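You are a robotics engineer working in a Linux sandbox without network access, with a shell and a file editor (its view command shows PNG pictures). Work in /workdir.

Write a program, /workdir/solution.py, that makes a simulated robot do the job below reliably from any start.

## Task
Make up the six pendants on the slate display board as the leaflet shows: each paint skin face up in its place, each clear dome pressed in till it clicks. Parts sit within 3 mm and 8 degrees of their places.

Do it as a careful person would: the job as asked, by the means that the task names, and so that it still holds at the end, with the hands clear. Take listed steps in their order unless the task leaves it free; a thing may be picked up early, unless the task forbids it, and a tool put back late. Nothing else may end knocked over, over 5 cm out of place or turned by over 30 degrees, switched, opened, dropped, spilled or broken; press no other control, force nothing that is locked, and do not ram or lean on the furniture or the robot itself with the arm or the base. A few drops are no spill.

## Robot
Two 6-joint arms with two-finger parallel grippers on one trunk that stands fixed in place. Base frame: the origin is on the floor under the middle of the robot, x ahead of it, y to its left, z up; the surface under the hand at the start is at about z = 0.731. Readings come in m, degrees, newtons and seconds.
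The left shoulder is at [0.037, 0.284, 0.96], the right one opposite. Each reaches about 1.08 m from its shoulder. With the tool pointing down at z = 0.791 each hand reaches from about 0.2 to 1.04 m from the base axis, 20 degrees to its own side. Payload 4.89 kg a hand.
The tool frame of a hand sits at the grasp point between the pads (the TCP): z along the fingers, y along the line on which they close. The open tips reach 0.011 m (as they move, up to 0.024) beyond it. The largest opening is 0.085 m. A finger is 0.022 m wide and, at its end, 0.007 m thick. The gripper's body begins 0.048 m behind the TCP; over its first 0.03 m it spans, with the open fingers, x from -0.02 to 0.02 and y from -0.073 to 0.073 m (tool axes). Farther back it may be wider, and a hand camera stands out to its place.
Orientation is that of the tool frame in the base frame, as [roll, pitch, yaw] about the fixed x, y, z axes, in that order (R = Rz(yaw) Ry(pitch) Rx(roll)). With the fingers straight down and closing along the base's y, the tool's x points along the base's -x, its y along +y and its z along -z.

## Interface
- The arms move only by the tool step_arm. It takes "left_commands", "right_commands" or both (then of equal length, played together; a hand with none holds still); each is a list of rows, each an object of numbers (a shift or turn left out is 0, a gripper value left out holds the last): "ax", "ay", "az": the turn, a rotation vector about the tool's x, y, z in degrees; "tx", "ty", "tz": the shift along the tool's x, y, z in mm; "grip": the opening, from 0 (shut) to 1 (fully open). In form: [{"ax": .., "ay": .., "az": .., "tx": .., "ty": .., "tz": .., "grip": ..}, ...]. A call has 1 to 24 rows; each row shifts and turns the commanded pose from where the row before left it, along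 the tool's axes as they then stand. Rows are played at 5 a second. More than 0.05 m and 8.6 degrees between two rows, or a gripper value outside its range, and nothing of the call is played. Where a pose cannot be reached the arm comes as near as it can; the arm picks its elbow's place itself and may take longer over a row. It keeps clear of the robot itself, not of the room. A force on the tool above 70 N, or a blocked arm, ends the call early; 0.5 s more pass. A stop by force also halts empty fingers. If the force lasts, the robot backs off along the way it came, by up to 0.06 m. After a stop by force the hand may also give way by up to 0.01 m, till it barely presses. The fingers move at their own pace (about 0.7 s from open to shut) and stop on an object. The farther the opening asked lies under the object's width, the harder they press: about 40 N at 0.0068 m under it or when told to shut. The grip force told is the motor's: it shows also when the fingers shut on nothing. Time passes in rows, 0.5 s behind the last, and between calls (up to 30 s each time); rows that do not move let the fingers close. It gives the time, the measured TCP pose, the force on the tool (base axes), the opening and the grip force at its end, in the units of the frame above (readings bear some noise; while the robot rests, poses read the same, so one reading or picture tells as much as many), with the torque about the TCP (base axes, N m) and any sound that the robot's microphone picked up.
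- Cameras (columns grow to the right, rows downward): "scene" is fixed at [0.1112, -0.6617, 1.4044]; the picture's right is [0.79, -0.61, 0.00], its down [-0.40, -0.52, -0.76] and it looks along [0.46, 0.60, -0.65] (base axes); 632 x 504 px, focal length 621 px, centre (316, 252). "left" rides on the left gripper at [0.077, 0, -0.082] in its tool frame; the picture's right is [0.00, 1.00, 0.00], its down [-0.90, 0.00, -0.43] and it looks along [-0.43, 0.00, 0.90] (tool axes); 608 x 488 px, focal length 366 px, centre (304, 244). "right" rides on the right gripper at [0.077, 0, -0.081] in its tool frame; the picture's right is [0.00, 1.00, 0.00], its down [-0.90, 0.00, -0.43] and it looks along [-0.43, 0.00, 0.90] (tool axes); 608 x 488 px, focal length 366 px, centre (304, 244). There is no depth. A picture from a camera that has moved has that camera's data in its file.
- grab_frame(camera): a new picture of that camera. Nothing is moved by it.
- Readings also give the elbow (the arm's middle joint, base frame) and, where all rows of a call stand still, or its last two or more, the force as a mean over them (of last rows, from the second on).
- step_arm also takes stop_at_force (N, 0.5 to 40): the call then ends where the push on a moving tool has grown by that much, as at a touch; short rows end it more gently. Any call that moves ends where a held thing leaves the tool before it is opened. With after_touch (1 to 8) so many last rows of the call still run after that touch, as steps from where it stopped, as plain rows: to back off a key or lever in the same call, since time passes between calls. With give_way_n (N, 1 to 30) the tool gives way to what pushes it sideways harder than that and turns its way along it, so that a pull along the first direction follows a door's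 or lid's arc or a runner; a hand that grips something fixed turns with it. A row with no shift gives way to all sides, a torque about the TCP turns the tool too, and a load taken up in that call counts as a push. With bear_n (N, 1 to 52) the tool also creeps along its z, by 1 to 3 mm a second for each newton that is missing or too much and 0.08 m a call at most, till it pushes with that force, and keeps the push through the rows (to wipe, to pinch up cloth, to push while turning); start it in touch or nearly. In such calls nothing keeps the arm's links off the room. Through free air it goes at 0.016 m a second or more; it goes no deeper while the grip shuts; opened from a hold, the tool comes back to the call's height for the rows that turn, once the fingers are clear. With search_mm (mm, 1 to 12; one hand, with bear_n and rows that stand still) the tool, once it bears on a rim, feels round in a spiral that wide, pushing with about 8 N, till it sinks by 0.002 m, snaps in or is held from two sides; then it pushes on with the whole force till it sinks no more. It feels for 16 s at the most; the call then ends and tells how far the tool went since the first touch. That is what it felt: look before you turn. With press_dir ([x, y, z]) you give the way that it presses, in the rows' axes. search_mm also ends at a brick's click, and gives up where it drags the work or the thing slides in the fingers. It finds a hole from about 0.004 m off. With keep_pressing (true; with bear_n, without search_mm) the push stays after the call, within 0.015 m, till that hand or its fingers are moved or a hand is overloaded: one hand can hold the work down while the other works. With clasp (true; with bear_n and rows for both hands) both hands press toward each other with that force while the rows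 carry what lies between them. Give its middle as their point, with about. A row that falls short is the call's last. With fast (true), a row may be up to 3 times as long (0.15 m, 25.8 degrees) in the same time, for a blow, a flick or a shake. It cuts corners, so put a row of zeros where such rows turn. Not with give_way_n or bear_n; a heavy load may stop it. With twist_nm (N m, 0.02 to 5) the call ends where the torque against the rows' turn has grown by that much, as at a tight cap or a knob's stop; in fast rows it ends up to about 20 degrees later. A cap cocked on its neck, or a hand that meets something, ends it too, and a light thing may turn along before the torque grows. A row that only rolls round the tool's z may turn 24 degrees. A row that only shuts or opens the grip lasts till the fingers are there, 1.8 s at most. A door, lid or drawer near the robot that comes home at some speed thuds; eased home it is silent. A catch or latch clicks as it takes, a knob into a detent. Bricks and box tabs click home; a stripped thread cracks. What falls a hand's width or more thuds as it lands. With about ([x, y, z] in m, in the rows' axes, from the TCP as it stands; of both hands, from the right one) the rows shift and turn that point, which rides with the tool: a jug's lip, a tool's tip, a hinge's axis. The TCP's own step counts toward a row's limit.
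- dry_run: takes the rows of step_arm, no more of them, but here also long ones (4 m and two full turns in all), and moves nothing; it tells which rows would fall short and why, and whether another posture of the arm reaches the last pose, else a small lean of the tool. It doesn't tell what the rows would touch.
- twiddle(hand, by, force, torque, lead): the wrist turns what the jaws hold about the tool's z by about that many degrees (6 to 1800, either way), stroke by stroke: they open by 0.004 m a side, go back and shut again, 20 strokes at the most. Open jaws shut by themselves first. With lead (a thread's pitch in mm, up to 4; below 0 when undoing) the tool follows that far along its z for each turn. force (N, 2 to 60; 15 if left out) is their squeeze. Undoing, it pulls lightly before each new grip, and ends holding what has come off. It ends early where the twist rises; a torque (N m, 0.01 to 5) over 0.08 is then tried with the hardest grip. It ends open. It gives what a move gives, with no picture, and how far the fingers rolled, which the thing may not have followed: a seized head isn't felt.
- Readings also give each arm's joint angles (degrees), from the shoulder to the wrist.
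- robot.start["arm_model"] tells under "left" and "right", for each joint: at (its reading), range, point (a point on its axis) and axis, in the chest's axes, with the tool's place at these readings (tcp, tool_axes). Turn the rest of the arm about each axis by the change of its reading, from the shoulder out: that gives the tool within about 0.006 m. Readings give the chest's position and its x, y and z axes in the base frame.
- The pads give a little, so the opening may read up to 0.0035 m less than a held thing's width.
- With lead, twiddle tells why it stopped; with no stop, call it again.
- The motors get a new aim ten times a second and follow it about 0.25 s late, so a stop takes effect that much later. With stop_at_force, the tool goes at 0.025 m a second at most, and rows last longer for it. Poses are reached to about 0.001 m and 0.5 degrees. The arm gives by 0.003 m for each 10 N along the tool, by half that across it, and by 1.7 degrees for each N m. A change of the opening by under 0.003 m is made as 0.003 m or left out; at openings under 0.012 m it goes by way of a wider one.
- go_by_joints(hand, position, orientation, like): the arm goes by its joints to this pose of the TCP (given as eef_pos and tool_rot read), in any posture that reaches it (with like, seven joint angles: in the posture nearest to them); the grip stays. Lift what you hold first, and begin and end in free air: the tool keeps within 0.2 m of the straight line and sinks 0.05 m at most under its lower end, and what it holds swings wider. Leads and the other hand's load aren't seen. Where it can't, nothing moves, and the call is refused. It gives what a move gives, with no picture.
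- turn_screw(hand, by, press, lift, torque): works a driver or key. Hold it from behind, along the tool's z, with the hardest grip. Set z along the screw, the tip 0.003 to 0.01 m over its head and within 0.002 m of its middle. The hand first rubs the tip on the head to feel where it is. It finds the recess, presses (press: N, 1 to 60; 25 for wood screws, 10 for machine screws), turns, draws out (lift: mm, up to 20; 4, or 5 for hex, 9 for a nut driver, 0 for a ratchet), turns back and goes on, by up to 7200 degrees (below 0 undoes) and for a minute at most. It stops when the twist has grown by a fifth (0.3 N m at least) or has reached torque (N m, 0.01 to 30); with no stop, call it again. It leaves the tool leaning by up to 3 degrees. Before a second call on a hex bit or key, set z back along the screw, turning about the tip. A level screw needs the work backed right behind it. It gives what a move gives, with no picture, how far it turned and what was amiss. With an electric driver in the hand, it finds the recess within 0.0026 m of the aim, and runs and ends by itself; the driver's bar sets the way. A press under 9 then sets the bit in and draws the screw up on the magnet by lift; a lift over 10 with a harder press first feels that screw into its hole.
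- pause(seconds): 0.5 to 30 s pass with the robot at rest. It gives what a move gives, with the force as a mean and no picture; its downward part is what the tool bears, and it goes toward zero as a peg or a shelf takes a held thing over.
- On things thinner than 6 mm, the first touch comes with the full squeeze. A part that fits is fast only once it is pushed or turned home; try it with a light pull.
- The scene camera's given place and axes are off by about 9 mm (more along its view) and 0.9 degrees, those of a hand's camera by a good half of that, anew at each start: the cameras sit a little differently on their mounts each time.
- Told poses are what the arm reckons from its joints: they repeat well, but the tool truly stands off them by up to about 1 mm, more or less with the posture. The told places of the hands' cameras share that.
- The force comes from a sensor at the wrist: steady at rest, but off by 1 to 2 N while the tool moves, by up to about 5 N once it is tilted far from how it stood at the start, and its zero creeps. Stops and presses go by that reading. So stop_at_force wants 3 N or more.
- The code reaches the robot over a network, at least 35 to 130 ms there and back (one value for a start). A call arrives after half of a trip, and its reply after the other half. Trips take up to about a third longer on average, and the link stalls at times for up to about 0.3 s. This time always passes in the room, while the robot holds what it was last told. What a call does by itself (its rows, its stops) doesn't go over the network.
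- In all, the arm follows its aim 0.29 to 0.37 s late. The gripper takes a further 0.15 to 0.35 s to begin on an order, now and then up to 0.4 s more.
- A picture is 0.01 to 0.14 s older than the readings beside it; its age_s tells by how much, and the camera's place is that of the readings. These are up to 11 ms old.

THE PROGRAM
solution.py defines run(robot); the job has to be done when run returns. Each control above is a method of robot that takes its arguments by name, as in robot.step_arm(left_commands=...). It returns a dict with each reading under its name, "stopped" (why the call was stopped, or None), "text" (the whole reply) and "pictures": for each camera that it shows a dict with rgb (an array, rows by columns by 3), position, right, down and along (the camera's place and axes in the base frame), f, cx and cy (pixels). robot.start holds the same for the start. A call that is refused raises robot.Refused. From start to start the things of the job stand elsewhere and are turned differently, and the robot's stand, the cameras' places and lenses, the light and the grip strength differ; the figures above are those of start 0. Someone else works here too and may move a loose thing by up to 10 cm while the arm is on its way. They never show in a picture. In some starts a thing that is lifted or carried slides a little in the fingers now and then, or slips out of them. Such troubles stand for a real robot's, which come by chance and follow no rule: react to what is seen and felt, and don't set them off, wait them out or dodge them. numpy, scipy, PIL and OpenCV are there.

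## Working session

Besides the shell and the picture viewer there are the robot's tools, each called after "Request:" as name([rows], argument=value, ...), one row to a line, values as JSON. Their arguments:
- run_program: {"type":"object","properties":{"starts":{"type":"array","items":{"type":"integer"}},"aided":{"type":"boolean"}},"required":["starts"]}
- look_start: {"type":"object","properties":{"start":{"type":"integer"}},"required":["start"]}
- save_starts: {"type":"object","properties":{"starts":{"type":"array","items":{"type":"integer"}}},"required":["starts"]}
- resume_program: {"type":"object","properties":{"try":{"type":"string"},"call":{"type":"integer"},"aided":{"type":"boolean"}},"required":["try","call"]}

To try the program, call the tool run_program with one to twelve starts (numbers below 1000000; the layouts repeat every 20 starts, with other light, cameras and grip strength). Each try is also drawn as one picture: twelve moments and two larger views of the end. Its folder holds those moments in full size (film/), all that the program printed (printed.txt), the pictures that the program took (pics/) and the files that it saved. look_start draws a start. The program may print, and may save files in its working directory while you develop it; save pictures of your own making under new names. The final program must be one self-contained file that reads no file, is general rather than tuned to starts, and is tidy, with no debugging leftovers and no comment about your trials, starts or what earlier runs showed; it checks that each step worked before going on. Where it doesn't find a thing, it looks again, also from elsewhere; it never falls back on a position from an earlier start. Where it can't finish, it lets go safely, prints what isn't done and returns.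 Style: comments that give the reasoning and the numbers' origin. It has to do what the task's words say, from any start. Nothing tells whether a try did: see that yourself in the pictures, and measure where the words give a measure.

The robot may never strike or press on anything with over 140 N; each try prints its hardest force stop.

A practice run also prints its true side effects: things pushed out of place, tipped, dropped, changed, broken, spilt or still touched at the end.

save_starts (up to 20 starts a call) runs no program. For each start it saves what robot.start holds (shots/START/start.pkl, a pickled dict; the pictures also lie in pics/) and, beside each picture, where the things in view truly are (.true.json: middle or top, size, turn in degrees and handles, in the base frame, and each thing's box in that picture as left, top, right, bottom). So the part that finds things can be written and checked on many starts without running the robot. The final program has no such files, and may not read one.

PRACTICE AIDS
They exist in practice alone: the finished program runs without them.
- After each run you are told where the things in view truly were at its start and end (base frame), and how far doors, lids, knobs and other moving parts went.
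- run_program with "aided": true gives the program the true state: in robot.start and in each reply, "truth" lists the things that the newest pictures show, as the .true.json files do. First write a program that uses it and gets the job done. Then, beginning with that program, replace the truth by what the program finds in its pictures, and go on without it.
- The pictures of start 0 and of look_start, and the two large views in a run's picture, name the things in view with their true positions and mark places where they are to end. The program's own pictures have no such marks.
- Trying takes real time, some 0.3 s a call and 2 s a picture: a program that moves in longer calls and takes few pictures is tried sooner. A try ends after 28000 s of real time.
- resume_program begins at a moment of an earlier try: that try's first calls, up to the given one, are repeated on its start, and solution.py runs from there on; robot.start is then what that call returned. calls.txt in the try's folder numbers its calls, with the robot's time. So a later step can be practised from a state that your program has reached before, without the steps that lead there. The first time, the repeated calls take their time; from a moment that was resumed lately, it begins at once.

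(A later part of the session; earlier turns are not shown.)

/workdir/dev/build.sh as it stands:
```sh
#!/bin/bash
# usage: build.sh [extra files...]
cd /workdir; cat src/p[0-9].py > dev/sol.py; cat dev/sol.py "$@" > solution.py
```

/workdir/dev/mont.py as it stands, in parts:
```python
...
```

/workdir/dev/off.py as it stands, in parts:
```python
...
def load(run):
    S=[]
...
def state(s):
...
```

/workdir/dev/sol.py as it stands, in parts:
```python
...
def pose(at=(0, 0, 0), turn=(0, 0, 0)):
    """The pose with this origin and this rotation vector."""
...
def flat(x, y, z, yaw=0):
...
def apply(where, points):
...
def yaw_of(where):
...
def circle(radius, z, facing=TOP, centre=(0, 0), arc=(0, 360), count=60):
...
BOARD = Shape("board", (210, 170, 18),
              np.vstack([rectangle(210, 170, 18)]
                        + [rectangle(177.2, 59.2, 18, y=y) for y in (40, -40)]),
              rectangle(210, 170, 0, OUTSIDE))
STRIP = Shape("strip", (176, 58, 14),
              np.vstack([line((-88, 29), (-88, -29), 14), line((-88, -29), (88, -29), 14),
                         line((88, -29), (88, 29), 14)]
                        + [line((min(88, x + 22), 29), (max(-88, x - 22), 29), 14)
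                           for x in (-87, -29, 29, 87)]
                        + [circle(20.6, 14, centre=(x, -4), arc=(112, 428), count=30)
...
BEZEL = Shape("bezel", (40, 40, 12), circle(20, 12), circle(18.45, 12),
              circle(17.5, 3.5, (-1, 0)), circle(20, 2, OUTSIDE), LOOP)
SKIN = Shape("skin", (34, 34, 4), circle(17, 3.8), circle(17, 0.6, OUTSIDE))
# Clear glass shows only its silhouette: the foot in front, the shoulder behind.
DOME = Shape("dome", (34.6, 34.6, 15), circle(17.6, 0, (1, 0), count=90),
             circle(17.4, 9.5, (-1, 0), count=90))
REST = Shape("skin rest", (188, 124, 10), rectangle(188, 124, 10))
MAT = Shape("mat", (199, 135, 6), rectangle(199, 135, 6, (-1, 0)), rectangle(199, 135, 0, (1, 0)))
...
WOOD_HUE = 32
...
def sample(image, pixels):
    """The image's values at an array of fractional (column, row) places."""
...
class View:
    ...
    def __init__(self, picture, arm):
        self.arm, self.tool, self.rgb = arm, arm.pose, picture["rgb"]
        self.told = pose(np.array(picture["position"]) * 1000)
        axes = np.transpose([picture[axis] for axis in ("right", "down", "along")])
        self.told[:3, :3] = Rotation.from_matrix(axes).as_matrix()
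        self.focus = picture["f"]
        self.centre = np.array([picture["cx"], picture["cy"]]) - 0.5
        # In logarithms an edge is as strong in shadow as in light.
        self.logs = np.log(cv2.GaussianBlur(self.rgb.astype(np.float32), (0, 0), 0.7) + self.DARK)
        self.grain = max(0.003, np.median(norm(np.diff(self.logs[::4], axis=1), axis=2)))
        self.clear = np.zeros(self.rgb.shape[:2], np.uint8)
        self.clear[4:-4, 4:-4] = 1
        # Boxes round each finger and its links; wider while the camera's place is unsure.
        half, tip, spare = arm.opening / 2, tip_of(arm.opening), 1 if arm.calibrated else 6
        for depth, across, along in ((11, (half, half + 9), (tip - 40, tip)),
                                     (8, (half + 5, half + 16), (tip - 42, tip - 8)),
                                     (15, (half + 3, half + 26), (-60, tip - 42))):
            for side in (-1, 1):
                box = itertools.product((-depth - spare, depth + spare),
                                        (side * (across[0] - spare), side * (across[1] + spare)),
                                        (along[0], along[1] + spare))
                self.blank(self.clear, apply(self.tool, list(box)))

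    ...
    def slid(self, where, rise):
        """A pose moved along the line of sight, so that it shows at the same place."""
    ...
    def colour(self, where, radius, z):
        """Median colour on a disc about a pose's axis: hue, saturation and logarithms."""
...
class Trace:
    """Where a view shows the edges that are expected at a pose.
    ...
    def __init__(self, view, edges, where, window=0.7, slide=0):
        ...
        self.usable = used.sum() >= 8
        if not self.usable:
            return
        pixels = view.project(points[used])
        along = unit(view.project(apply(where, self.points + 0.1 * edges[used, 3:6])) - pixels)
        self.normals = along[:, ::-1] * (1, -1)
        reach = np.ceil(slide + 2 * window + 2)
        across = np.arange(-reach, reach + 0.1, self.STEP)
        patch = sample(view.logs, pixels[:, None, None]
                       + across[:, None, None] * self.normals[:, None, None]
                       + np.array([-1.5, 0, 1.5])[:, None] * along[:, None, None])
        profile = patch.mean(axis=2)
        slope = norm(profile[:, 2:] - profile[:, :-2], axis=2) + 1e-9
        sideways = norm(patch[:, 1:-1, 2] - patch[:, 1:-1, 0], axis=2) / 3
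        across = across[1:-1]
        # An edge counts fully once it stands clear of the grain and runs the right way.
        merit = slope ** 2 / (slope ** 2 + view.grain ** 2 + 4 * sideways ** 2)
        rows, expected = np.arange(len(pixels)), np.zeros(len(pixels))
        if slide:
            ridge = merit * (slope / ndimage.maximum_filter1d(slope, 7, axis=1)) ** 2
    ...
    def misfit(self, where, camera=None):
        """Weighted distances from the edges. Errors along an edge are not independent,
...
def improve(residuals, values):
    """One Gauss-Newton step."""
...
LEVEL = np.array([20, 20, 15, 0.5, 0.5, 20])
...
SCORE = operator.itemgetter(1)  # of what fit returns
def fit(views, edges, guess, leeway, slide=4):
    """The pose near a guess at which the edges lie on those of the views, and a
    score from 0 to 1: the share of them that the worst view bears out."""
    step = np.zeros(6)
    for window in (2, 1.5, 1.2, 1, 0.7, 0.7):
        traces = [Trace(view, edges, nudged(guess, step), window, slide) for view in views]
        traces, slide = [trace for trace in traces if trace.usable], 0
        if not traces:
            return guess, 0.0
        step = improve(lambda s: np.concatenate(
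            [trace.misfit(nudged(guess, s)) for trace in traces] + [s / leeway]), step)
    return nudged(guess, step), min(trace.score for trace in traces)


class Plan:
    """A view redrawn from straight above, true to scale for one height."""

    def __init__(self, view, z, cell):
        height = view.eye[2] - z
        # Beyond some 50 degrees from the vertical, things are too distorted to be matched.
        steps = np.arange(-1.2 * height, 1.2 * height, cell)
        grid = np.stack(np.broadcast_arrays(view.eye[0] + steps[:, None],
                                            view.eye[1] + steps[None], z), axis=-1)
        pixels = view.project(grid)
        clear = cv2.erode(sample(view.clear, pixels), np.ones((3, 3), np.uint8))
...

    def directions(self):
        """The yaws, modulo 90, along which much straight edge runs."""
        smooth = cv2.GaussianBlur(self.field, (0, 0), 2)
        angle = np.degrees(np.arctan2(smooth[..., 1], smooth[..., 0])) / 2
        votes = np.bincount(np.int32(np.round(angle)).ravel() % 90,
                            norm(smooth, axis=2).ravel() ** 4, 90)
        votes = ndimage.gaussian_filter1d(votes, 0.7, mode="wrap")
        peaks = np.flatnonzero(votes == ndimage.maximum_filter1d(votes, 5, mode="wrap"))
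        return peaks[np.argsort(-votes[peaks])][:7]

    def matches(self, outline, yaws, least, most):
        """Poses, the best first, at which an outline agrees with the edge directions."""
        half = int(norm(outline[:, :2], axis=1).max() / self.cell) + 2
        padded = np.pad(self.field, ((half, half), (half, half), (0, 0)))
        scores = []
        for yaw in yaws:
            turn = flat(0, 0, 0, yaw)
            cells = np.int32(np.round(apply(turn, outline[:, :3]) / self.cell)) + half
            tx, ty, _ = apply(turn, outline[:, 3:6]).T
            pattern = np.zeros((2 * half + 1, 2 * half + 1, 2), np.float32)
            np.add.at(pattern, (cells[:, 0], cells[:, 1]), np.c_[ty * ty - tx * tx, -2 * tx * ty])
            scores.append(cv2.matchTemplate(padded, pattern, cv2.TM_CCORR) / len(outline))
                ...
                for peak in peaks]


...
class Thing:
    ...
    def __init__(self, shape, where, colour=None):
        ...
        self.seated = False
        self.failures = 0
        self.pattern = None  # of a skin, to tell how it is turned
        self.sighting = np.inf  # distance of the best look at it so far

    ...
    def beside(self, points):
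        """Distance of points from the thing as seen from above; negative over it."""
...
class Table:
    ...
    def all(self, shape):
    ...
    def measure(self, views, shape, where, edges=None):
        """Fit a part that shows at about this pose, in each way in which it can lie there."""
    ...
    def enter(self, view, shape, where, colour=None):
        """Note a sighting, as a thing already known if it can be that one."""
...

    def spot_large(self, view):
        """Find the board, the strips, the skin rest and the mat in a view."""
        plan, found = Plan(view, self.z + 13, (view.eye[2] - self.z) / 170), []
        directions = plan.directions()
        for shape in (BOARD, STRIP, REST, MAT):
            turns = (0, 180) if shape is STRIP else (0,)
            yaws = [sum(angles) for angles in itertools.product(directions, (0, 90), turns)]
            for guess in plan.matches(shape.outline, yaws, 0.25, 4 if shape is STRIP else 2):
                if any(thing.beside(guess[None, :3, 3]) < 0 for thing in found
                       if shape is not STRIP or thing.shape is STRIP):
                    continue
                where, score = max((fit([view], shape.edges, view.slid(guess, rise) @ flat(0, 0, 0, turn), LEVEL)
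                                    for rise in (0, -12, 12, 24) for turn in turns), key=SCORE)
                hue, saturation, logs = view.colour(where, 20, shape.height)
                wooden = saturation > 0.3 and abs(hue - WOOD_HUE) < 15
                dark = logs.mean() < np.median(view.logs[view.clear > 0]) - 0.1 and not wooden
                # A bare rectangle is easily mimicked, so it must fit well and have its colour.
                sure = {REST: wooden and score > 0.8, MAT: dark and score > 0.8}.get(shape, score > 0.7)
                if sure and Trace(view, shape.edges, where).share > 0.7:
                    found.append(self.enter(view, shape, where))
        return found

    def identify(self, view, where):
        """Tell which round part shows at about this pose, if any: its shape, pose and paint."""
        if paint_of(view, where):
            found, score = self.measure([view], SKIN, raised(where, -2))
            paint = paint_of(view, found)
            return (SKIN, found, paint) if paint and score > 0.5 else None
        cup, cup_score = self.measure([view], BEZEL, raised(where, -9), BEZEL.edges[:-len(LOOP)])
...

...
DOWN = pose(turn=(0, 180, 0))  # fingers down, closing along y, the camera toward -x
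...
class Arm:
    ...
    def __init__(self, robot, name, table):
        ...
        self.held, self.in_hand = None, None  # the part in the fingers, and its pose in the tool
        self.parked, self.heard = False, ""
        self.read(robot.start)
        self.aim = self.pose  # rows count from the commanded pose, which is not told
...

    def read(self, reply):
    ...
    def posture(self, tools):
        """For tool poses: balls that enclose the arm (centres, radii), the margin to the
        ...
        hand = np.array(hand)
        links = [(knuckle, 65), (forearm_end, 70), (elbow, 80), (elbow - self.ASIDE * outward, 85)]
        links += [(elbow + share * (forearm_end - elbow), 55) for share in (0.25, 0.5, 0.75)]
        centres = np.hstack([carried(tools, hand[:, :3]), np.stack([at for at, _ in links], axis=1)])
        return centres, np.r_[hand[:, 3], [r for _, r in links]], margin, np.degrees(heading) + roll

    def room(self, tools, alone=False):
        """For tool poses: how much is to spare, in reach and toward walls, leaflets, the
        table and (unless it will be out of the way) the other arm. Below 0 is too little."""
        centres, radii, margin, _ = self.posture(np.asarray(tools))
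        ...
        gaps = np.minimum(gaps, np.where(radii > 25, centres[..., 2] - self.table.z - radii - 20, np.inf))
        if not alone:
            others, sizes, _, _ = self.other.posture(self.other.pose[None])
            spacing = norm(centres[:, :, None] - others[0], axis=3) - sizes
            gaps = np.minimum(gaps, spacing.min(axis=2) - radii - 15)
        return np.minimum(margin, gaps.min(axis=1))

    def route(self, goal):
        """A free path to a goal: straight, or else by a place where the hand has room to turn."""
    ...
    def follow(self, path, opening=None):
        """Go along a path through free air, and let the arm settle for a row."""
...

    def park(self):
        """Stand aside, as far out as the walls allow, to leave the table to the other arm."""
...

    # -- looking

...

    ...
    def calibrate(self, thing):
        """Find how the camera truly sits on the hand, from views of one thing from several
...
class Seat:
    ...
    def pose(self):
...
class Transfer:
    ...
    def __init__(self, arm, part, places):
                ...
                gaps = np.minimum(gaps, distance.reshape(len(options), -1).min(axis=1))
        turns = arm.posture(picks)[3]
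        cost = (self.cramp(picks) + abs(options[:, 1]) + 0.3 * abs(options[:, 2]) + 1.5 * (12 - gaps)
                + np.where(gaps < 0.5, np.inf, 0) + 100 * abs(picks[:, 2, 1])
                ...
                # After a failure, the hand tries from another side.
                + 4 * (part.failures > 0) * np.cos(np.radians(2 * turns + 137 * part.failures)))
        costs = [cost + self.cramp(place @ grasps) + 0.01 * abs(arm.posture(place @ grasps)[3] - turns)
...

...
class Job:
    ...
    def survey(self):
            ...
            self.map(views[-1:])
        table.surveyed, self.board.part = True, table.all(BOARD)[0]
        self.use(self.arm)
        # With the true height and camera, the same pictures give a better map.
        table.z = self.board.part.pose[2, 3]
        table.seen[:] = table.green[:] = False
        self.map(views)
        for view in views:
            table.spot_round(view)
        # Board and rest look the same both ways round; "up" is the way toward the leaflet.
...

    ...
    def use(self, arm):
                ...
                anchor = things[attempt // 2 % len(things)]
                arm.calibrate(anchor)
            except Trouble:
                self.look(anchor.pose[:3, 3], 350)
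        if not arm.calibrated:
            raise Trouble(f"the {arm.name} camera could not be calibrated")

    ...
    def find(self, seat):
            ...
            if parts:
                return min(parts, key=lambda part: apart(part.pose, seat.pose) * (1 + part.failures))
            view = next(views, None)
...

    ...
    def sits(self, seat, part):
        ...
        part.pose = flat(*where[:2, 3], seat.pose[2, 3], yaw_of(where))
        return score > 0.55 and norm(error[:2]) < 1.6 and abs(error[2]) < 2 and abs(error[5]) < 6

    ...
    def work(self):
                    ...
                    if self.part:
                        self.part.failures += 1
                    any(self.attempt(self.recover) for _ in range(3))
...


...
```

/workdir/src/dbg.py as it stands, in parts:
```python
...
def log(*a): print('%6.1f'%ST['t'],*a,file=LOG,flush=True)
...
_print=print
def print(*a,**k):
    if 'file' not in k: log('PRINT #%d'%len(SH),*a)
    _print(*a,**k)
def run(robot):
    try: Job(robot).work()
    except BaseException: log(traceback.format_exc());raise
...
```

```bash
cd /workdir; awk '$1>680' runs/010_start41/log.txt | cut -c1-170 | grep -v "neither\|try [3-9]\|try 10"; awk '$1>430' runs/010_start0/log.txt | cut -c1-170 | grep -v "neither\|hold" | tail -75
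```

```text
 683.7 lower touch False tips 17.4
 687.4 hold #136 w34.1 at [-0.71  0.06 23.91] d [-0.67  0.06  0.54] rot [-0.32  0.25  0.  ] sc 0.70 0.71
 690.8 hold #137 w33.5 at [-0.56  0.4  23.08] d [ 0.15  0.35 -0.83] rot [ 0.23 -0.13 -0.  ] sc 0.69 0.70
 690.8 locate_holder #137 (531.9 143.9 762.7 y-82.0 t0.1) 0.86 TRUE d(0.7 -0.4) foot763 y-82 t0
 695.3 hold #138 w33.5 at [-0.32  0.55 22.68] d [ 0.24  0.15 -0.4 ] rot [-0.11  0.13  0.  ] sc 0.73 0.74
 697.2 lower touch True tips 32.0 foot 32.4
 702.2 locate_holder #139 (532.3 144.0 761.9 y-81.7 t0.1) 0.75 TRUE d(1.0 -0.4) foot763 y-82 t0
 702.2 sits False #139 [-0.87 -0.26  2.87  0.18 -0.26 -0.51] 0.55 TRUE d(-0.1 0.8) foot766 y-90 t0
 709.4 lower touch False tips 35.6
 723.7 lower touch False tips 35.7
 728.6 gather GATHERED
 730.1 locate_holder #140 (531.6 144.0 761.8 y-82.0 t0.1) 0.69 TRUE d(0.3 -0.3) foot763 y-82 t0
 730.1 sits False #140 [-0.33  0.93  2.53 -0.31  0.02 -0.1 ] 0.71 TRUE d(0.5 0.5) foot766 y-90 t0
 730.1 PRINT #141 Trouble: the part does not sit in its seat
 730.1 find === yellow skin try 1 #141 (559.2 -249.9 761.5 y0.2 t0.2)
 743.4 examine #141 (558.7 -251.1 761.5 y-94.6 t0.1) TRUE d(0.7 -0.1) foot759 y-95 t0
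 743.4 pick right cost 0.3 open 48 tool (558.7 -251.2 784.7 y-34.6 t0.1) -> (538.9 85.4 790.1 y-22.1 t0.0)
 745.1 measure #142 (558.9 -251.1 760.6 y-94.9 t0.1) 0.56 TRUE d(0.9 -0.1) foot759 y-95 t0
 750.8 lower touch False tips 19.6
 754.3 hold #144 w33.5 at [-0.88  0.03 26.15] d [-0.93  0.03  0.96] rot [-0.04  0.37 -0.  ] sc 0.63 0.64
 758.1 hold #145 w33.5 at [-0.58  0.39 25.77] d [ 0.31  0.36 -0.38] rot [ 0.42 -0.38 -0.  ] sc 0.56 0.61
 758.1 locate_holder #145 (539.5 86.5 762.6 y-81.5 t0.2) 0.84 TRUE d(0.2 0.2) foot763 y-82 t0
 762.6 hold #146 w33.5 at [-0.32  0.61 25.16] d [ 0.26  0.22 -0.62] rot [-0.18  0.01  0.  ] sc 0.59 0.64
 764.6 lower touch False tips 32.5 foot 30.4
 769.2 locate_holder #147 (539.7 86.4 762.0 y-81.8 t0.1) 0.78 TRUE d(0.4 0.0) foot763 y-82 t0
 769.2 sits False #147 [-0.6  -0.88  2.24  0.07 -0.08 -0.29] 0.61 TRUE d(-0.3 -0.2) foot766 y-79 t0
 776.3 lower touch False tips 35.8
 790.1 lower touch False tips 35.4
 794.8 gather GATHERED
 796.3 locate_holder #148 (540.4 86.4 761.8 y-82.0 t0.0) 0.77 TRUE d(1.2 0.0) foot763 y-82 t0
 796.3 sits False #148 [-0.71 -1.15  0.38  0.03  0.   -0.09] 0.54 TRUE d(0.2 0.9) foot766 y-79 t0
 796.3 PRINT #149 Trouble: the part does not sit in its seat
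 796.3 find === yellow skin try 2 #149 (539.2 86.9 765.3 y-82.2 t0.0)
 796.3 find === purple skin try 1 #149 (502.7 -184.5 760.3 y0.7 t0.2)
 811.1 examine #149 (502.2 -184.9 759.8 y-94.6 t0.2) TRUE d(1.2 0.1) foot759 y-95 t0
 811.1 pick right cost 0.6 open 48 tool (502.1 -184.9 783.0 y40.4 t0.2) -> (459.3 74.9 790.1 y52.9 t0.0)
 813.1 measure #150 (502.2 -184.7 759.1 y-95.0 t0.2) 0.57 TRUE d(1.2 0.3) foot759 y-95 t0
 818.6 lower touch False tips 17.3
 822.1 hold #152 w34.1 at [-1.22  0.1  24.39] d [-0.87  0.1   1.34] rot [-0.17  0.34  0.  ] sc 0.73 0.74
 825.7 hold #153 w34.1 at [-1.27  0.23 23.99] d [-0.05  0.13 -0.4 ] rot [-0.28 -0.    0.  ] sc 0.67 0.67
 825.7 locate_holder #153 (459.8 75.9 762.5 y-81.8 t0.1) 0.81 TRUE d(0.6 0.6) foot763 y-82 t0
 836.0 hold #154 w34.1 at [-0.65  0.18 23.81] d [ 0.62 -0.04 -0.18] rot [-0.02  0.06  0.  ] sc 0.73 0.73
 840.0 hold #155 w34.1 at [-0.77 -0.32 23.85] d [-0.13 -0.5   0.04] rot [-0.21 -0.03  0.  ] sc 0.68 0.69
 846.0 hold #156 w34.1 at [-0.57 -0.01 23.72] d [ 0.2   0.31 -0.13] rot [ 0.07  0.1  -0.  ] sc 0.73 0.74
 847.8 lower touch True tips 32.2 foot 31.5
 853.1 locate_holder #157 (459.9 76.0 761.7 y-81.7 t0.1) 0.81 TRUE d(0.7 0.7) foot763 y-82 t0
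 853.1 sits True #157 [ 0.83 -0.19 -0.16 -0.05 -0.07 -0.01] 0.67 TRUE d(0.9 0.2) foot766 y-82 t0
 853.1 find === dome of the purple pendant try 1 #158 (361.4 40.3 739.3 y0.7 t0.4)
 855.0 examine #158 (362.6 40.8 743.1 y0.0 t0.1) TRUE d(0.6 -0.2) foot740 y-108 t0
 855.0 pick right cost 0.3 open 49 tool (362.6 40.8 771.1 y45.0 t0.1) -> (459.9 76.0 797.0 y52.9 t0.0)
 857.4 measure #159 (363.5 42.2 739.0 y1.5 t0.2) 0.58 TRUE d(1.5 1.2) foot740 y-108 t0
 863.4 lower touch False tips 2.1
 867.4 hold #161 w34.4 at [-1.38  0.23 28.67] d [-1.    0.23  0.82] rot [0.01 0.29 0.  ] sc 0.69 0.72
 870.1 hold #162 w34.4 at [-1.07 -0.03 27.78] d [ 0.31 -0.25 -0.88] rot [-0.04 -0.25 -0.  ] sc 0.72 0.72
 870.1 locate_holder #162 (460.0 75.9 761.9 y-82.1 t0.1) 0.77 TRUE d(0.8 0.6) foot763 y-82 t0
 876.3 hold #163 w34.4 at [-0.87  0.18 28.75] d [0.2  0.21 0.97] rot [-0.21  0.52  0.  ] sc 0.64 0.73
 878.7 lower touch True tips 32.0 foot 26.3
 888.6 lower touch True tips 43.8
 892.4 read snap None F[-3.8, -2.3, 25.3]
 894.1 press True
 896.3 PRINT #164 Not done: bezel of the green pendant, bezel of the blue pendant, bezel of the pink pendant, red skin, yellow skin, green skin, blue skin, pink skin, dom
 896.3 END real 784 cpu 98 pics 164
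 509.7 measure #134 (634.9 -227.7 731.9 y-88.7 t0.5) 0.33 TRUE d(7.9 0.3) foot750 y-90 t0
 509.7 PRINT #135 Trouble: the part looks different from close by
 509.7 find === yellow skin try 7 #135 (627.0 -228.1 748.9 y-89.8 t0.2)
 512.5 examine #135 (627.9 -228.5 744.6 y-89.6 t0.3) TRUE d(0.9 -0.5) foot750 y-90 t0
 512.5 pick left cost -2.9 open 48 tool (627.8 -228.5 767.9 y-44.6 t0.3) -> (552.8 127.4 780.5 y35.0 t0.0)
 514.4 measure #136 (627.9 -228.9 746.6 y-89.1 t0.6) 0.55 TRUE d(0.9 -0.9) foot750 y-90 t0
 519.7 lower touch False tips 12.2
 533.0 lower touch True tips 28.8 foot 30.3
 537.5 sits True #141 [ 0.07  0.57 -0.75 -0.06  0.06  0.08] 0.61 TRUE d(0.2 -0.4) foot757 y-15 t0
 547.8 find === green skin try 1 #145 (564.1 -105.0 750.2 y0.9 t0.3)
 550.9 examine #145 (563.6 -104.5 749.8 y-89.6 t0.2) TRUE d(-0.4 -0.5) foot750 y-90 t0
 550.9 pick left cost 1.0 open 48 tool (563.6 -104.5 773.1 y60.4 t0.2) -> (610.9 118.1 781.4 y140.0 t0.0)
 552.6 measure #146 (563.6 -104.5 749.9 y-87.5 t0.5) 0.76 TRUE d(-0.4 -0.5) foot750 y-90 t0
 558.1 lower touch False tips 15.1
 572.3 lower touch False tips 28.8 foot 27.6
 577.5 sits True #151 [-0.7  -0.01 -0.71 -0.12  0.05  0.09] 0.74 TRUE d(-0.6 -0.6) foot757 y-9 t0
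 577.5 find === dome of the yellow pendant try 1 #152 (351.3 116.5 755.9 y-0.1 t0.1)
 580.0 PRINT #153 Trouble: the part is no longer where it was seen
 580.0 find === dome of the yellow pendant try 2 #153 (336.9 64.5 757.3 y-0.4 t0.1)
 582.1 PRINT #154 Trouble: the part is no longer where it was seen
 582.1 find === dome of the yellow pendant try 3 #154 (408.6 -78.7 735.8 y0.2 t0.1)
 584.5 examine #154 (408.2 -77.6 734.5 y0.5 t0.0) 
 584.5 pick left cost 0.0 open 49 tool (408.2 -77.7 762.5 y105.5 t0.0) -> (410.8 -13.4 764.8 y105.0 t0.0)
 586.4 measure #155 (408.0 -77.7 735.8 y3.9 t0.4) 0.69 
 592.1 lower touch False tips 6.6
 602.9 lower touch False tips 4.8 foot -2.1
 606.0 lay_down LAID (410.8 -13.4 736.8 y-0.0 t0.0)
 606.0 find === dome of the yellow pendant try 4 #159 (410.8 -13.4 736.8 y-0.0 t0.0)
 608.2 examine #159 (410.6 -15.8 731.1 y0.9 t0.2) 
 608.2 pick left cost 0.2 open 49 tool (410.6 -15.9 759.1 y105.9 t0.2) -> (553.0 128.1 787.8 y95.0 t0.0)
 610.2 measure #160 (410.9 -15.9 731.4 y2.8 t0.6) 0.55 
 616.1 lower touch False tips 1.7
 639.1 lower touch True tips 34.7 foot 33.0
 652.4 lower touch True tips 37.4 foot 32.9
 665.5 lower touch True tips 33.4 foot 24.1
 675.9 lower touch False tips 35.5
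 677.2 press False
 685.7 lower touch False tips 32.3
 699.4 lower touch False tips 33.4
 704.2 gather GATHERED
 711.7 lower touch False tips 35.8
 713.0 press False
 713.0 PRINT #173 Trouble: the part does not sit in its seat
 713.0 find === dome of the yellow pendant try 5 #173 (554.3 130.4 760.9 y-7.3 t15.9)
 716.0 PRINT #174 Trouble: the part is no longer where it was seen
 716.0 find === dome of the yellow pendant try 6 #174 (369.6 142.1 759.0 y-0.4 t0.1)
 718.7 PRINT #175 Trouble: the part is no longer where it was seen
 718.7 find === dome of the yellow pendant try 7 #175 (351.5 118.9 756.0 y-0.2 t0.1)
 720.8 PRINT #176 Trouble: the part is no longer where it was seen
 720.8 find === dome of the yellow pendant try 8 #176 (336.3 63.9 751.5 y0.5 t0.4)
 722.8 examine #176 (335.9 62.2 760.1 y-0.4 t0.3) 
 722.8 pick left cost 0.6 open 49 tool (335.8 62.3 788.1 y-120.4 t0.3) -> (552.5 128.0 787.9 y-130.0 t0.0)
 724.5 measure #177 (335.5 62.1 757.9 y-1.6 t0.2) 0.18 
 724.5 PRINT #178 Trouble: the part looks different from close by
 724.5 find === dome of the yellow pendant try 9 #178 (393.9 -163.9 735.7 y0.5 t0.4)
 727.0 examine #178 (393.3 -162.8 734.7 y0.5 t0.2) 
 727.0 pick left cost 0.1 open 49 tool (393.4 -162.7 762.7 y-119.5 t0.2) -> (552.5 128.0 787.9 y-130.0 t0.0)
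 728.7 measure #179 (393.4 -162.8 735.7 y4.3 t0.2) 0.77 
 734.5 lower touch False tips 5.8
 748.4 lower touch True tips 32.2 foot 26.3
 758.1 lower touch True tips 29.9 foot 24.0
 768.3 lower touch True tips 40.6
 773.9 read snap None F[-6.4, 1.9, 36.5]
 776.7 press True
 776.7 find === dome of the green pendant try 1 #185 (336.0 -174.8 732.5 y0.5 t0.1)
 779.7 examine #185 (334.5 -175.2 730.3 y0.6 t0.2) TRUE d(-0.5 -0.2) foot731 y94 t0
 779.7 pick left cost 0.3 open 49 tool (334.6 -175.2 758.2 y-164.4 t0.2) -> (610.1 118.3 787.9 y-145.0 t0.0)
 781.5 measure #186 (334.5 -175.2 730.4 y2.4 t0.1) 0.66 TRUE d(-0.5 -0.2) foot731 y94 t0
 787.4 lower touch False tips 0.5
 804.2 lower touch True tips 29.9 foot 23.9
 814.6 lower touch True tips 40.2
 818.3 read snap None F[-6.1, 2.0, 25.5]
 820.0 press True
 822.0 PRINT #191 Not done: lower strip, bezel of the blue pendant, bezel of the purple pendant, bezel of the pink pendant, red skin, blue skin, purple skin, pink skin, d
 822.0 END real 673 cpu 93 pics 191
```

```bash
cd /workdir/dev; cat > tk.py <<'E'
from off import *
# tk.py run name from to
S=load(sys.argv[1])
for i in range(int(sys.argv[3]),int(sys.argv[4])+1):
    s=S[i];w=pose(s['tcp'][0]*1000);w[:3,:3]=s['tcp'][1]
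    print(i,s['why'][-24:],'tcp',w[:3,3].round(1),'y%.1f'%yaw_of(w),[(np.round(np.array(t['centre'])*1000).astype(int).tolist(),t['yaw'],t['tilt']) for t in s['truth'] if sys.argv[2] in t['name'] and 'centre' in t and (len(sys.argv)<6 or norm(np.array(t['centre'][:2])*1000-w[:2,3])<float(sys.argv[5]))])
E
python tk.py 010_start41 red 133 140; python tk.py 010_start41 yellow 141 148;  python tk.py 010_start0 yellow 135 141
```

```text
133 examine/look tcp [ 599.7 -143.5  865.8] y-29.6 [([568, -128, 761], -95.0, 0)]
134 fill/pick/pick tcp [ 569.2 -127.4  820. ] y-49.5 [([568, -128, 761], -95.0, 0)]
135 fill/pick/pick tcp [ 569.5 -127.6  782. ] y-49.0 [([568, -128, 761], -95.0, 0)]
136 pick/pick/ch/check_hold tcp [ 569.6 -127.5  827.7] y-49.0 [([569, -127, 807], -95.0, 0)]
137 ill/insert/ch/check_hold tcp [556.4 123.3 828.4] y-36.5 [([556, 124, 809], -89.0, 1)]
138 ill/insert/ch/check_hold tcp [531.2 143.9 801.9] y-37.0 [([531, 144, 782], -90.0, 1)]
139 fill/sits tcp [559.7 123.7 870.6] y-37.1 [([532, 144, 768], -90.0, 0)]
140 fill/sits tcp [511.8 116.1 869.3] y-126.9 [([532, 144, 768], -90.0, 0)]
141 examine/look tcp [ 589.3 -266.8  870.4] y-29.7 [([558, -251, 761], -95.0, 0)]
142 fill/pick/pick tcp [ 558.9 -251.5  823.2] y-34.6 [([558, -251, 761], -95.0, 0)]
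143 fill/pick/pick tcp [ 559.1 -251.4  784.2] y-34.6 [([558, -251, 761], -95.0, 0)]
144 pick/pick/ch/check_hold tcp [ 559.1 -251.1  827.7] y-35.1 [([558, -251, 805], -95.0, 0)]
145 ill/insert/ch/check_hold tcp [567.3  74.1 831.3] y-22.4 [([567, 74, 809], -82.0, 1)]
146 ill/insert/ch/check_hold tcp [538.9  86.3 804.9] y-22.4 [([538, 87, 782], -82.0, 0)]
147 fill/sits tcp [571.6  73.9 870.1] y-22.3 [([539, 87, 768], -79.0, 0)]
148 fill/sits tcp [560.3 114.2 869.5] y52.9 [([539, 86, 768], -79.0, 0)]
135 examine/look tcp [ 654.5 -251.7  855.7] y-45.0 [([627, -228, 752], -90.0, 0)]
136 fill/pick/pick tcp [ 627.6 -228.2  806.6] y-44.4 [([627, -228, 752], -90.0, 0)]
137 fill/pick/pick tcp [ 628.5 -228.9  770.1] y-44.5 [([627, -228, 752], -90.0, 0)]
138 pick/pick/ch/check_hold tcp [ 628.2 -228.7  821.7] y-44.4 [([627, -227, 804], -90.0, 0)]
139 ill/insert/ch/check_hold tcp [579.5 146.1 820.5] y35.1 [([578, 145, 802], -10.0, 0)]
140 ill/insert/ch/check_hold tcp [553.5 128.8 790.9] y35.1 [([552, 128, 773], -10.0, 0)]
141 fill/sits tcp [581.2 151.2 859.3] y35.1 [([553, 129, 759], -15.0, 0)]
```

```bash
cd /workdir; python - <<'E'
import re
def sub(f,a,b,n=1):
    s=open(f).read();assert s.count(a)>=1,(f,a);open(f,'w').write(s.replace(a,b) if n==0 else s.replace(a,b,n))
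def cut(f,a,b,new=''):
    s=open(f).read();i=s.index(a);j=s.index(b,i);open(f,'w').write(s[:i]+new+s[j:])
open('dev/ed.py','w').write('''def sub(f,a,b):
    f='/workdir/src/'+f+'.py';s=open(f).read();assert s.count(a)==1,(f,s.count(a),a);open(f,'w').write(s.replace(a,b))
def cut(f,a,b,new=''):
    f='/workdir/src/'+f+'.py';s=open(f).read();assert s.count(a)==1,(f,s.count(a),a);i=s.index(a);j=s.index(b,i);open(f,'w').write(s[:i]+new+s[j:])
''')
E
cd dev; cat > t21.py <<'E'
from off import *
import sol
# bias of single-view depth, log vs linear edges
def true_pose(t,shape):
    c=np.array(t['centre'])*1000
    if shape is BEZEL: c=c-apply(flat(0,0,0,t['yaw']),(0,4.8,0))
    return flat(c[0],c[1],t['foot_top_z'][0]*1000,t['yaw'])
R={}
for r in sys.argv[1:]:
    for i,s in enumerate(load(r)):
        if not s['calibrated'] or not any(k in s['why'] for k in('examine','sits','pick/pick')) or s['held']: continue
        v,tb=state(s)
        for t in s['truth']:
            for sh in (STRIP,BEZEL,SKIN,DOME):
                if sh.name in t['name'] and 'centre' in t and t['tilt']<2 and 'rest' not in t['name']:
                    w=true_pose(t,sh);d=norm(w[:3,3]-v.eye)
                    if d>(320 if sh is STRIP else 215) or Trace(v,sh.edges,w).share<.95: continue
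                    if sh in(STRIP,BEZEL,DOME) and w[2,3]>750: continue
                    f,sc=fit([v],sh.edges,w,LEVEL)
                    R.setdefault((r,sh.name,w[2,3]>755+9*(r[-1]=='1')),[]).append(((norm(f[:3,3]-v.eye)/d-1)*100,sc))
for k,x in sorted(R.items()): x=np.array(x);print(k,len(x),'dist%% mean %.2f sd %.2f  score %.2f min %.2f'%(x[:,0].mean(),x[:,0].std(),x[:,1].mean(),x[:,1].min()))
E
./build.sh; python t21.py 010_start0 010_start41
python - <<'E'
from ed import *
sub('p2','''        patch = sample(view.logs, pixels[:, None, None]
                       + across[:, None, None] * self.normals[:, None, None]
                       + np.array([-1.5, 0, 1.5])[:, None] * along[:, None, None])
''','''        patch = sample(view.levels, pixels[:, None, None]
                       + across[:, None, None] * self.normals[:, None, None]
                       + np.array([-1.5, 0, 1.5])[:, None] * along[:, None, None])
        patch /= patch.mean(axis=(1, 2), keepdims=True)
''')
sub('p2','''        self.logs = np.log(cv2.GaussianBlur(self.rgb.astype(np.float32), (0, 0), 0.7) + self.DARK)
''','''        self.levels = cv2.GaussianBlur(self.rgb.astype(np.float32), (0, 0), 0.7) + self.DARK
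        self.logs = np.log(self.levels)
''')
E
./build.sh; python t21.py 010_start0 010_start41
```

```text
('010_start0', 'bezel', np.False_) 16 dist% mean 0.53 sd 0.25  score 0.87 min 0.78
('010_start0', 'dome', np.False_) 4 dist% mean 1.59 sd 0.57  score 0.83 min 0.80
('010_start0', 'skin', np.False_) 71 dist% mean 0.35 sd 0.49  score 0.81 min 0.62
('010_start0', 'skin', np.True_) 5 dist% mean 0.46 sd 0.53  score 0.72 min 0.65
('010_start0', 'strip', np.False_) 23 dist% mean 0.04 sd 0.11  score 0.93 min 0.76
('010_start41', 'bezel', np.False_) 21 dist% mean -0.07 sd 0.25  score 0.80 min 0.66
('010_start41', 'dome', np.False_) 3 dist% mean 2.03 sd 0.23  score 0.72 min 0.66
('010_start41', 'skin', np.False_) 34 dist% mean -0.08 sd 0.75  score 0.77 min 0.58
('010_start41', 'skin', np.True_) 8 dist% mean -0.24 sd 1.06  score 0.59 min 0.49
('010_start41', 'strip', np.False_) 5 dist% mean -0.24 sd 0.22  score 0.89 min 0.84
('010_start0', 'bezel', np.False_) 16 dist% mean 0.56 sd 0.23  score 0.88 min 0.78
('010_start0', 'dome', np.False_) 4 dist% mean 1.58 sd 0.59  score 0.83 min 0.80
('010_start0', 'skin', np.False_) 71 dist% mean 0.46 sd 0.29  score 0.82 min 0.67
('010_start0', 'skin', np.True_) 5 dist% mean 0.49 sd 0.55  score 0.72 min 0.61
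('010_start0', 'strip', np.False_) 23 dist% mean 0.11 sd 0.11  score 0.94 min 0.78
('010_start41', 'bezel', np.False_) 21 dist% mean 0.04 sd 0.23  score 0.84 min 0.70
('010_start41', 'dome', np.False_) 3 dist% mean 2.05 sd 0.14  score 0.72 min 0.66
('010_start41', 'skin', np.False_) 34 dist% mean 0.08 sd 0.44  score 0.78 min 0.59
('010_start41', 'skin', np.True_) 8 dist% mean -0.63 sd 1.27  score 0.59 min 0.48
('010_start41', 'strip', np.False_) 5 dist% mean -0.15 sd 0.20  score 0.94 min 0.92
```

```bash
cd /workdir/dev; python - <<'E'
from ed import *
sub('p1','circle(17.6, 0, (1, 0), count=90),\n             circle(17.4, 9.5,','circle(17.3, 0, (1, 0), count=90),\n             circle(17.1, 9.5,')
cut('p2','    step = np.zeros(6)\n    for window','\n\nclass Plan','''    def placed(values):
        return guess @ pose(values[:3], (*values[3:5], 0)) @ flat(0, 0, 0, values[5])

    def sized(values):
        return placed(values) @ np.diag([1 + values[6] / 100] * 3 + [1])

    # Light and blur make things seem up to half a percent larger or smaller than they are.
    found, leeway = np.zeros(7), np.r_[leeway, 0.4]
    for window in (2, 1.5, 1.2, 1, 0.7, 0.7):
        traces = [Trace(view, edges, sized(found), window, slide) for view in views]
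        traces, slide = [trace for trace in traces if trace.usable], 0
        if not traces:
            return guess, 0.0
        found = improve(lambda values: np.concatenate(
            [trace.misfit(sized(values)) for trace in traces] + [values / leeway]), found)
    return placed(found), min(trace.score for trace in traces)
''')
cut('p2','    def directions(self):','    def matches(')
cut('p3','    def spot_large(','    def identify(','''    def spot_large(self, view):
        """Find the board, the strips, the skin rest and the mat in a view."""
        plan, found = Plan(view, self.z + 13, 2.8), []
        for shape in (BOARD, STRIP, REST, MAT):
            turns = (0, 180) if shape is STRIP else (0,)
            yaws = np.arange(0, 180 * len(turns), 2.5)
            for guess in plan.matches(shape.outline, yaws, 0.25, 2 * len(turns)):
                if any(thing.beside(guess[None, :3, 3]) < 0 for thing in found
                       if shape is not STRIP or thing.shape is STRIP):
                    continue
                starts = [view.slid(guess, rise) @ flat(0, 0, 0, turn)
                          for rise in (0, -12, 12, 24) for turn in turns]
                where, score = max((fit([view], shape.edges, at, LEVEL) for at in starts), key=SCORE)
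                hue, saturation, logs = view.colour(where, 20, shape.height)
                wooden = saturation > 0.3 and abs(hue - WOOD_HUE) < 15
                dark = logs.mean() < np.median(view.logs[view.clear > 0]) - 0.1 and not wooden
                # A bare rectangle is easily mimicked, so it must fit well and have its colour.
                sure = {REST: wooden and score > 0.8, MAT: dark and score > 0.8}.get(shape, score > 0.7)
                if not sure or Trace(view, shape.edges, where).share < 0.7:
                    continue
                if self.surveyed and shape is STRIP:
                    where = self.measure([view], shape, where)[0]
                elif self.surveyed:
                    where = flat(*view.slid(where, self.z - where[2, 3])[:3, 3], yaw_of(where))
                found.append(self.enter(view, shape, where))
        return found

''')
sub('p3','        self.failures = 0\n','        self.failures = []  # the arms that have had trouble with it\n')
sub('p4','''        links = [(knuckle, 65), (forearm_end, 70), (elbow, 80), (elbow - self.ASIDE * outward, 85)]
        links += [(elbow + share * (forearm_end - elbow), 55) for share in (0.25, 0.5, 0.75)]
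''','''        links = [(knuckle, 65), (forearm_end, 70), (elbow, 80), (self.base + 0 * elbow, 85)]
        links += [(elbow + share * (forearm_end - elbow), 55) for share in (0.25, 0.5, 0.75)]
        links += [(elbow + share * (self.base - elbow) - self.ASIDE * outward, radius)
                  for share, radius in ((0, 85), (0.3, 70), (0.5, 70), (0.7, 70), (1, 90))]
''')
sub('p4','''        if not alone:
            others, sizes, _, _ = self.other.posture(self.other.pose[None])
            spacing = norm(centres[:, :, None] - others[0], axis=3) - sizes
            gaps = np.minimum(gaps, spacing.min(axis=2) - radii - 15)
        return np.minimum(margin, gaps.min(axis=1))
''','''        others, sizes, _, _ = self.other.posture((self.other.bay if alone else self.other.pose)[None])
        spacing = norm(centres[:, :, None] - others[0], axis=3) - sizes
        gaps = np.minimum(gaps, spacing.min(axis=2) - radii - 15)
        return np.minimum(margin, gaps.min(axis=1))
''')
sub('p4','table and (unless it will be out of the way) the other arm. Below 0 is too little.','table and the other arm (if alone: once that is parked). Below 0 is too little.')
cut('p4','    def park(self):','    # -- looking','''    def bays(self):
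        """Poses in which the arm stands aside, from the farthest out."""
        return [flat(*self.base[:2], self.table.z + 330, self.side * angle) @ flat(440, 0, 0, yaw) @ DOWN
                for angle in range(35, -30, -8) for yaw in (0, 60, -60)]

    def park(self):
        """Stand aside, as far out as the walls allow, to leave the table to the other arm."""
        for bay, room in zip(self.bays(), self.room(self.bays())):
            path = self.route(bay) if room > 10 and not self.parked else None
            if path:
                self.follow(path)
                self.bay, self.parked = bay, True

''')
sub('p4','''        self.parked, self.heard = False, ""
''','''        self.bay, self.parked, self.heard = self.bays()[6], False, ""
''')
sub('p5','''                + 4 * (part.failures > 0) * np.cos(np.radians(2 * turns + 137 * part.failures)))''','''                + failures * (5 + 3 * np.cos(np.radians(2 * turns + 137 * failures))))''')
sub('p5','''        turns = arm.posture(picks)[3]
''','''        turns, failures = arm.posture(picks)[3], min(3, part.failures.count(arm))
''')
sub('p5','(1 + part.failures))','(1 + len(part.failures)))')
sub('p5','self.part.failures += 1','self.part.failures.append(self.arm)')
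sub('p5','''        table.z = self.board.part.pose[2, 3]
        table.seen[:] = table.green[:] = False
''','''        table.seen[:] = table.green[:] = False
        for thing in table.things:
            thing.sighting = np.inf
''')
sub('p5','''                arm.calibrate(anchor)
            except''','''                arm.calibrate(anchor)
                if not arm.other.calibrated:
                    self.table.z = anchor.pose[2, 3]  # at first, all these stand on the top
            except''')
sub('p5','and abs(error[2]) < 2 and','and error[2] < 2.2 and')
E
./build.sh src/dbg.py; cat > t20.py <<'E'
from off import *
for r,i,z in (('010_start0',31,731),('010_start41',31,740),('010_start41',2,740),('010_start41',5,740),('010_start0',3,731)):
    v,t=state(load(r)[i]);t.z=z;t0=time.time()
    print([(x.shape.name,x.pose[:3,3].round(1)) for x in t.spot_large(v)],time.time()-t0)
E
python t20.py
```

```text
[('strip', array([352.2, 113.3, 730.8]))] 2.0695488452911377
[('strip', array([531.7, 323.9, 740.3]))] 2.198214292526245
[('board', array([504.2,  82.9, 740. ])), ('strip', array([534.9, 324.8, 745.6]))] 3.012816905975342
[] 2.8326008319854736
[('board', array([541.8,  86.2, 731. ])), ('strip', array([576.2, 471.7, 734.3]))] 3.2848832607269287
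```

```bash
cd /workdir/dev; python - <<'E'
from ed import *
sub('p5','''        table.surveyed, self.board.part = True, table.all(BOARD)[0]
''','''        self.board.part = table.all(BOARD)[0]
        table.surveyed, table.z = True, self.board.part.pose[2, 3]
''')
sub('dbg','''    if 'file' not in k: log('PRINT #%d'%len(SH),*a)
    _print(*a,**k)''','''    if 'file' not in k:
        log('PRINT #%d'%len(SH),*a)
        if a[0]=='Trouble:': return
    _print(*a,**k)''')
E
./build.sh src/dbg.py; df -h /workdir | tail -1; du -sh ../runs
```

```text
/dev/vda        252G  2.6G   79G   4% /
1.1G	../runs
```

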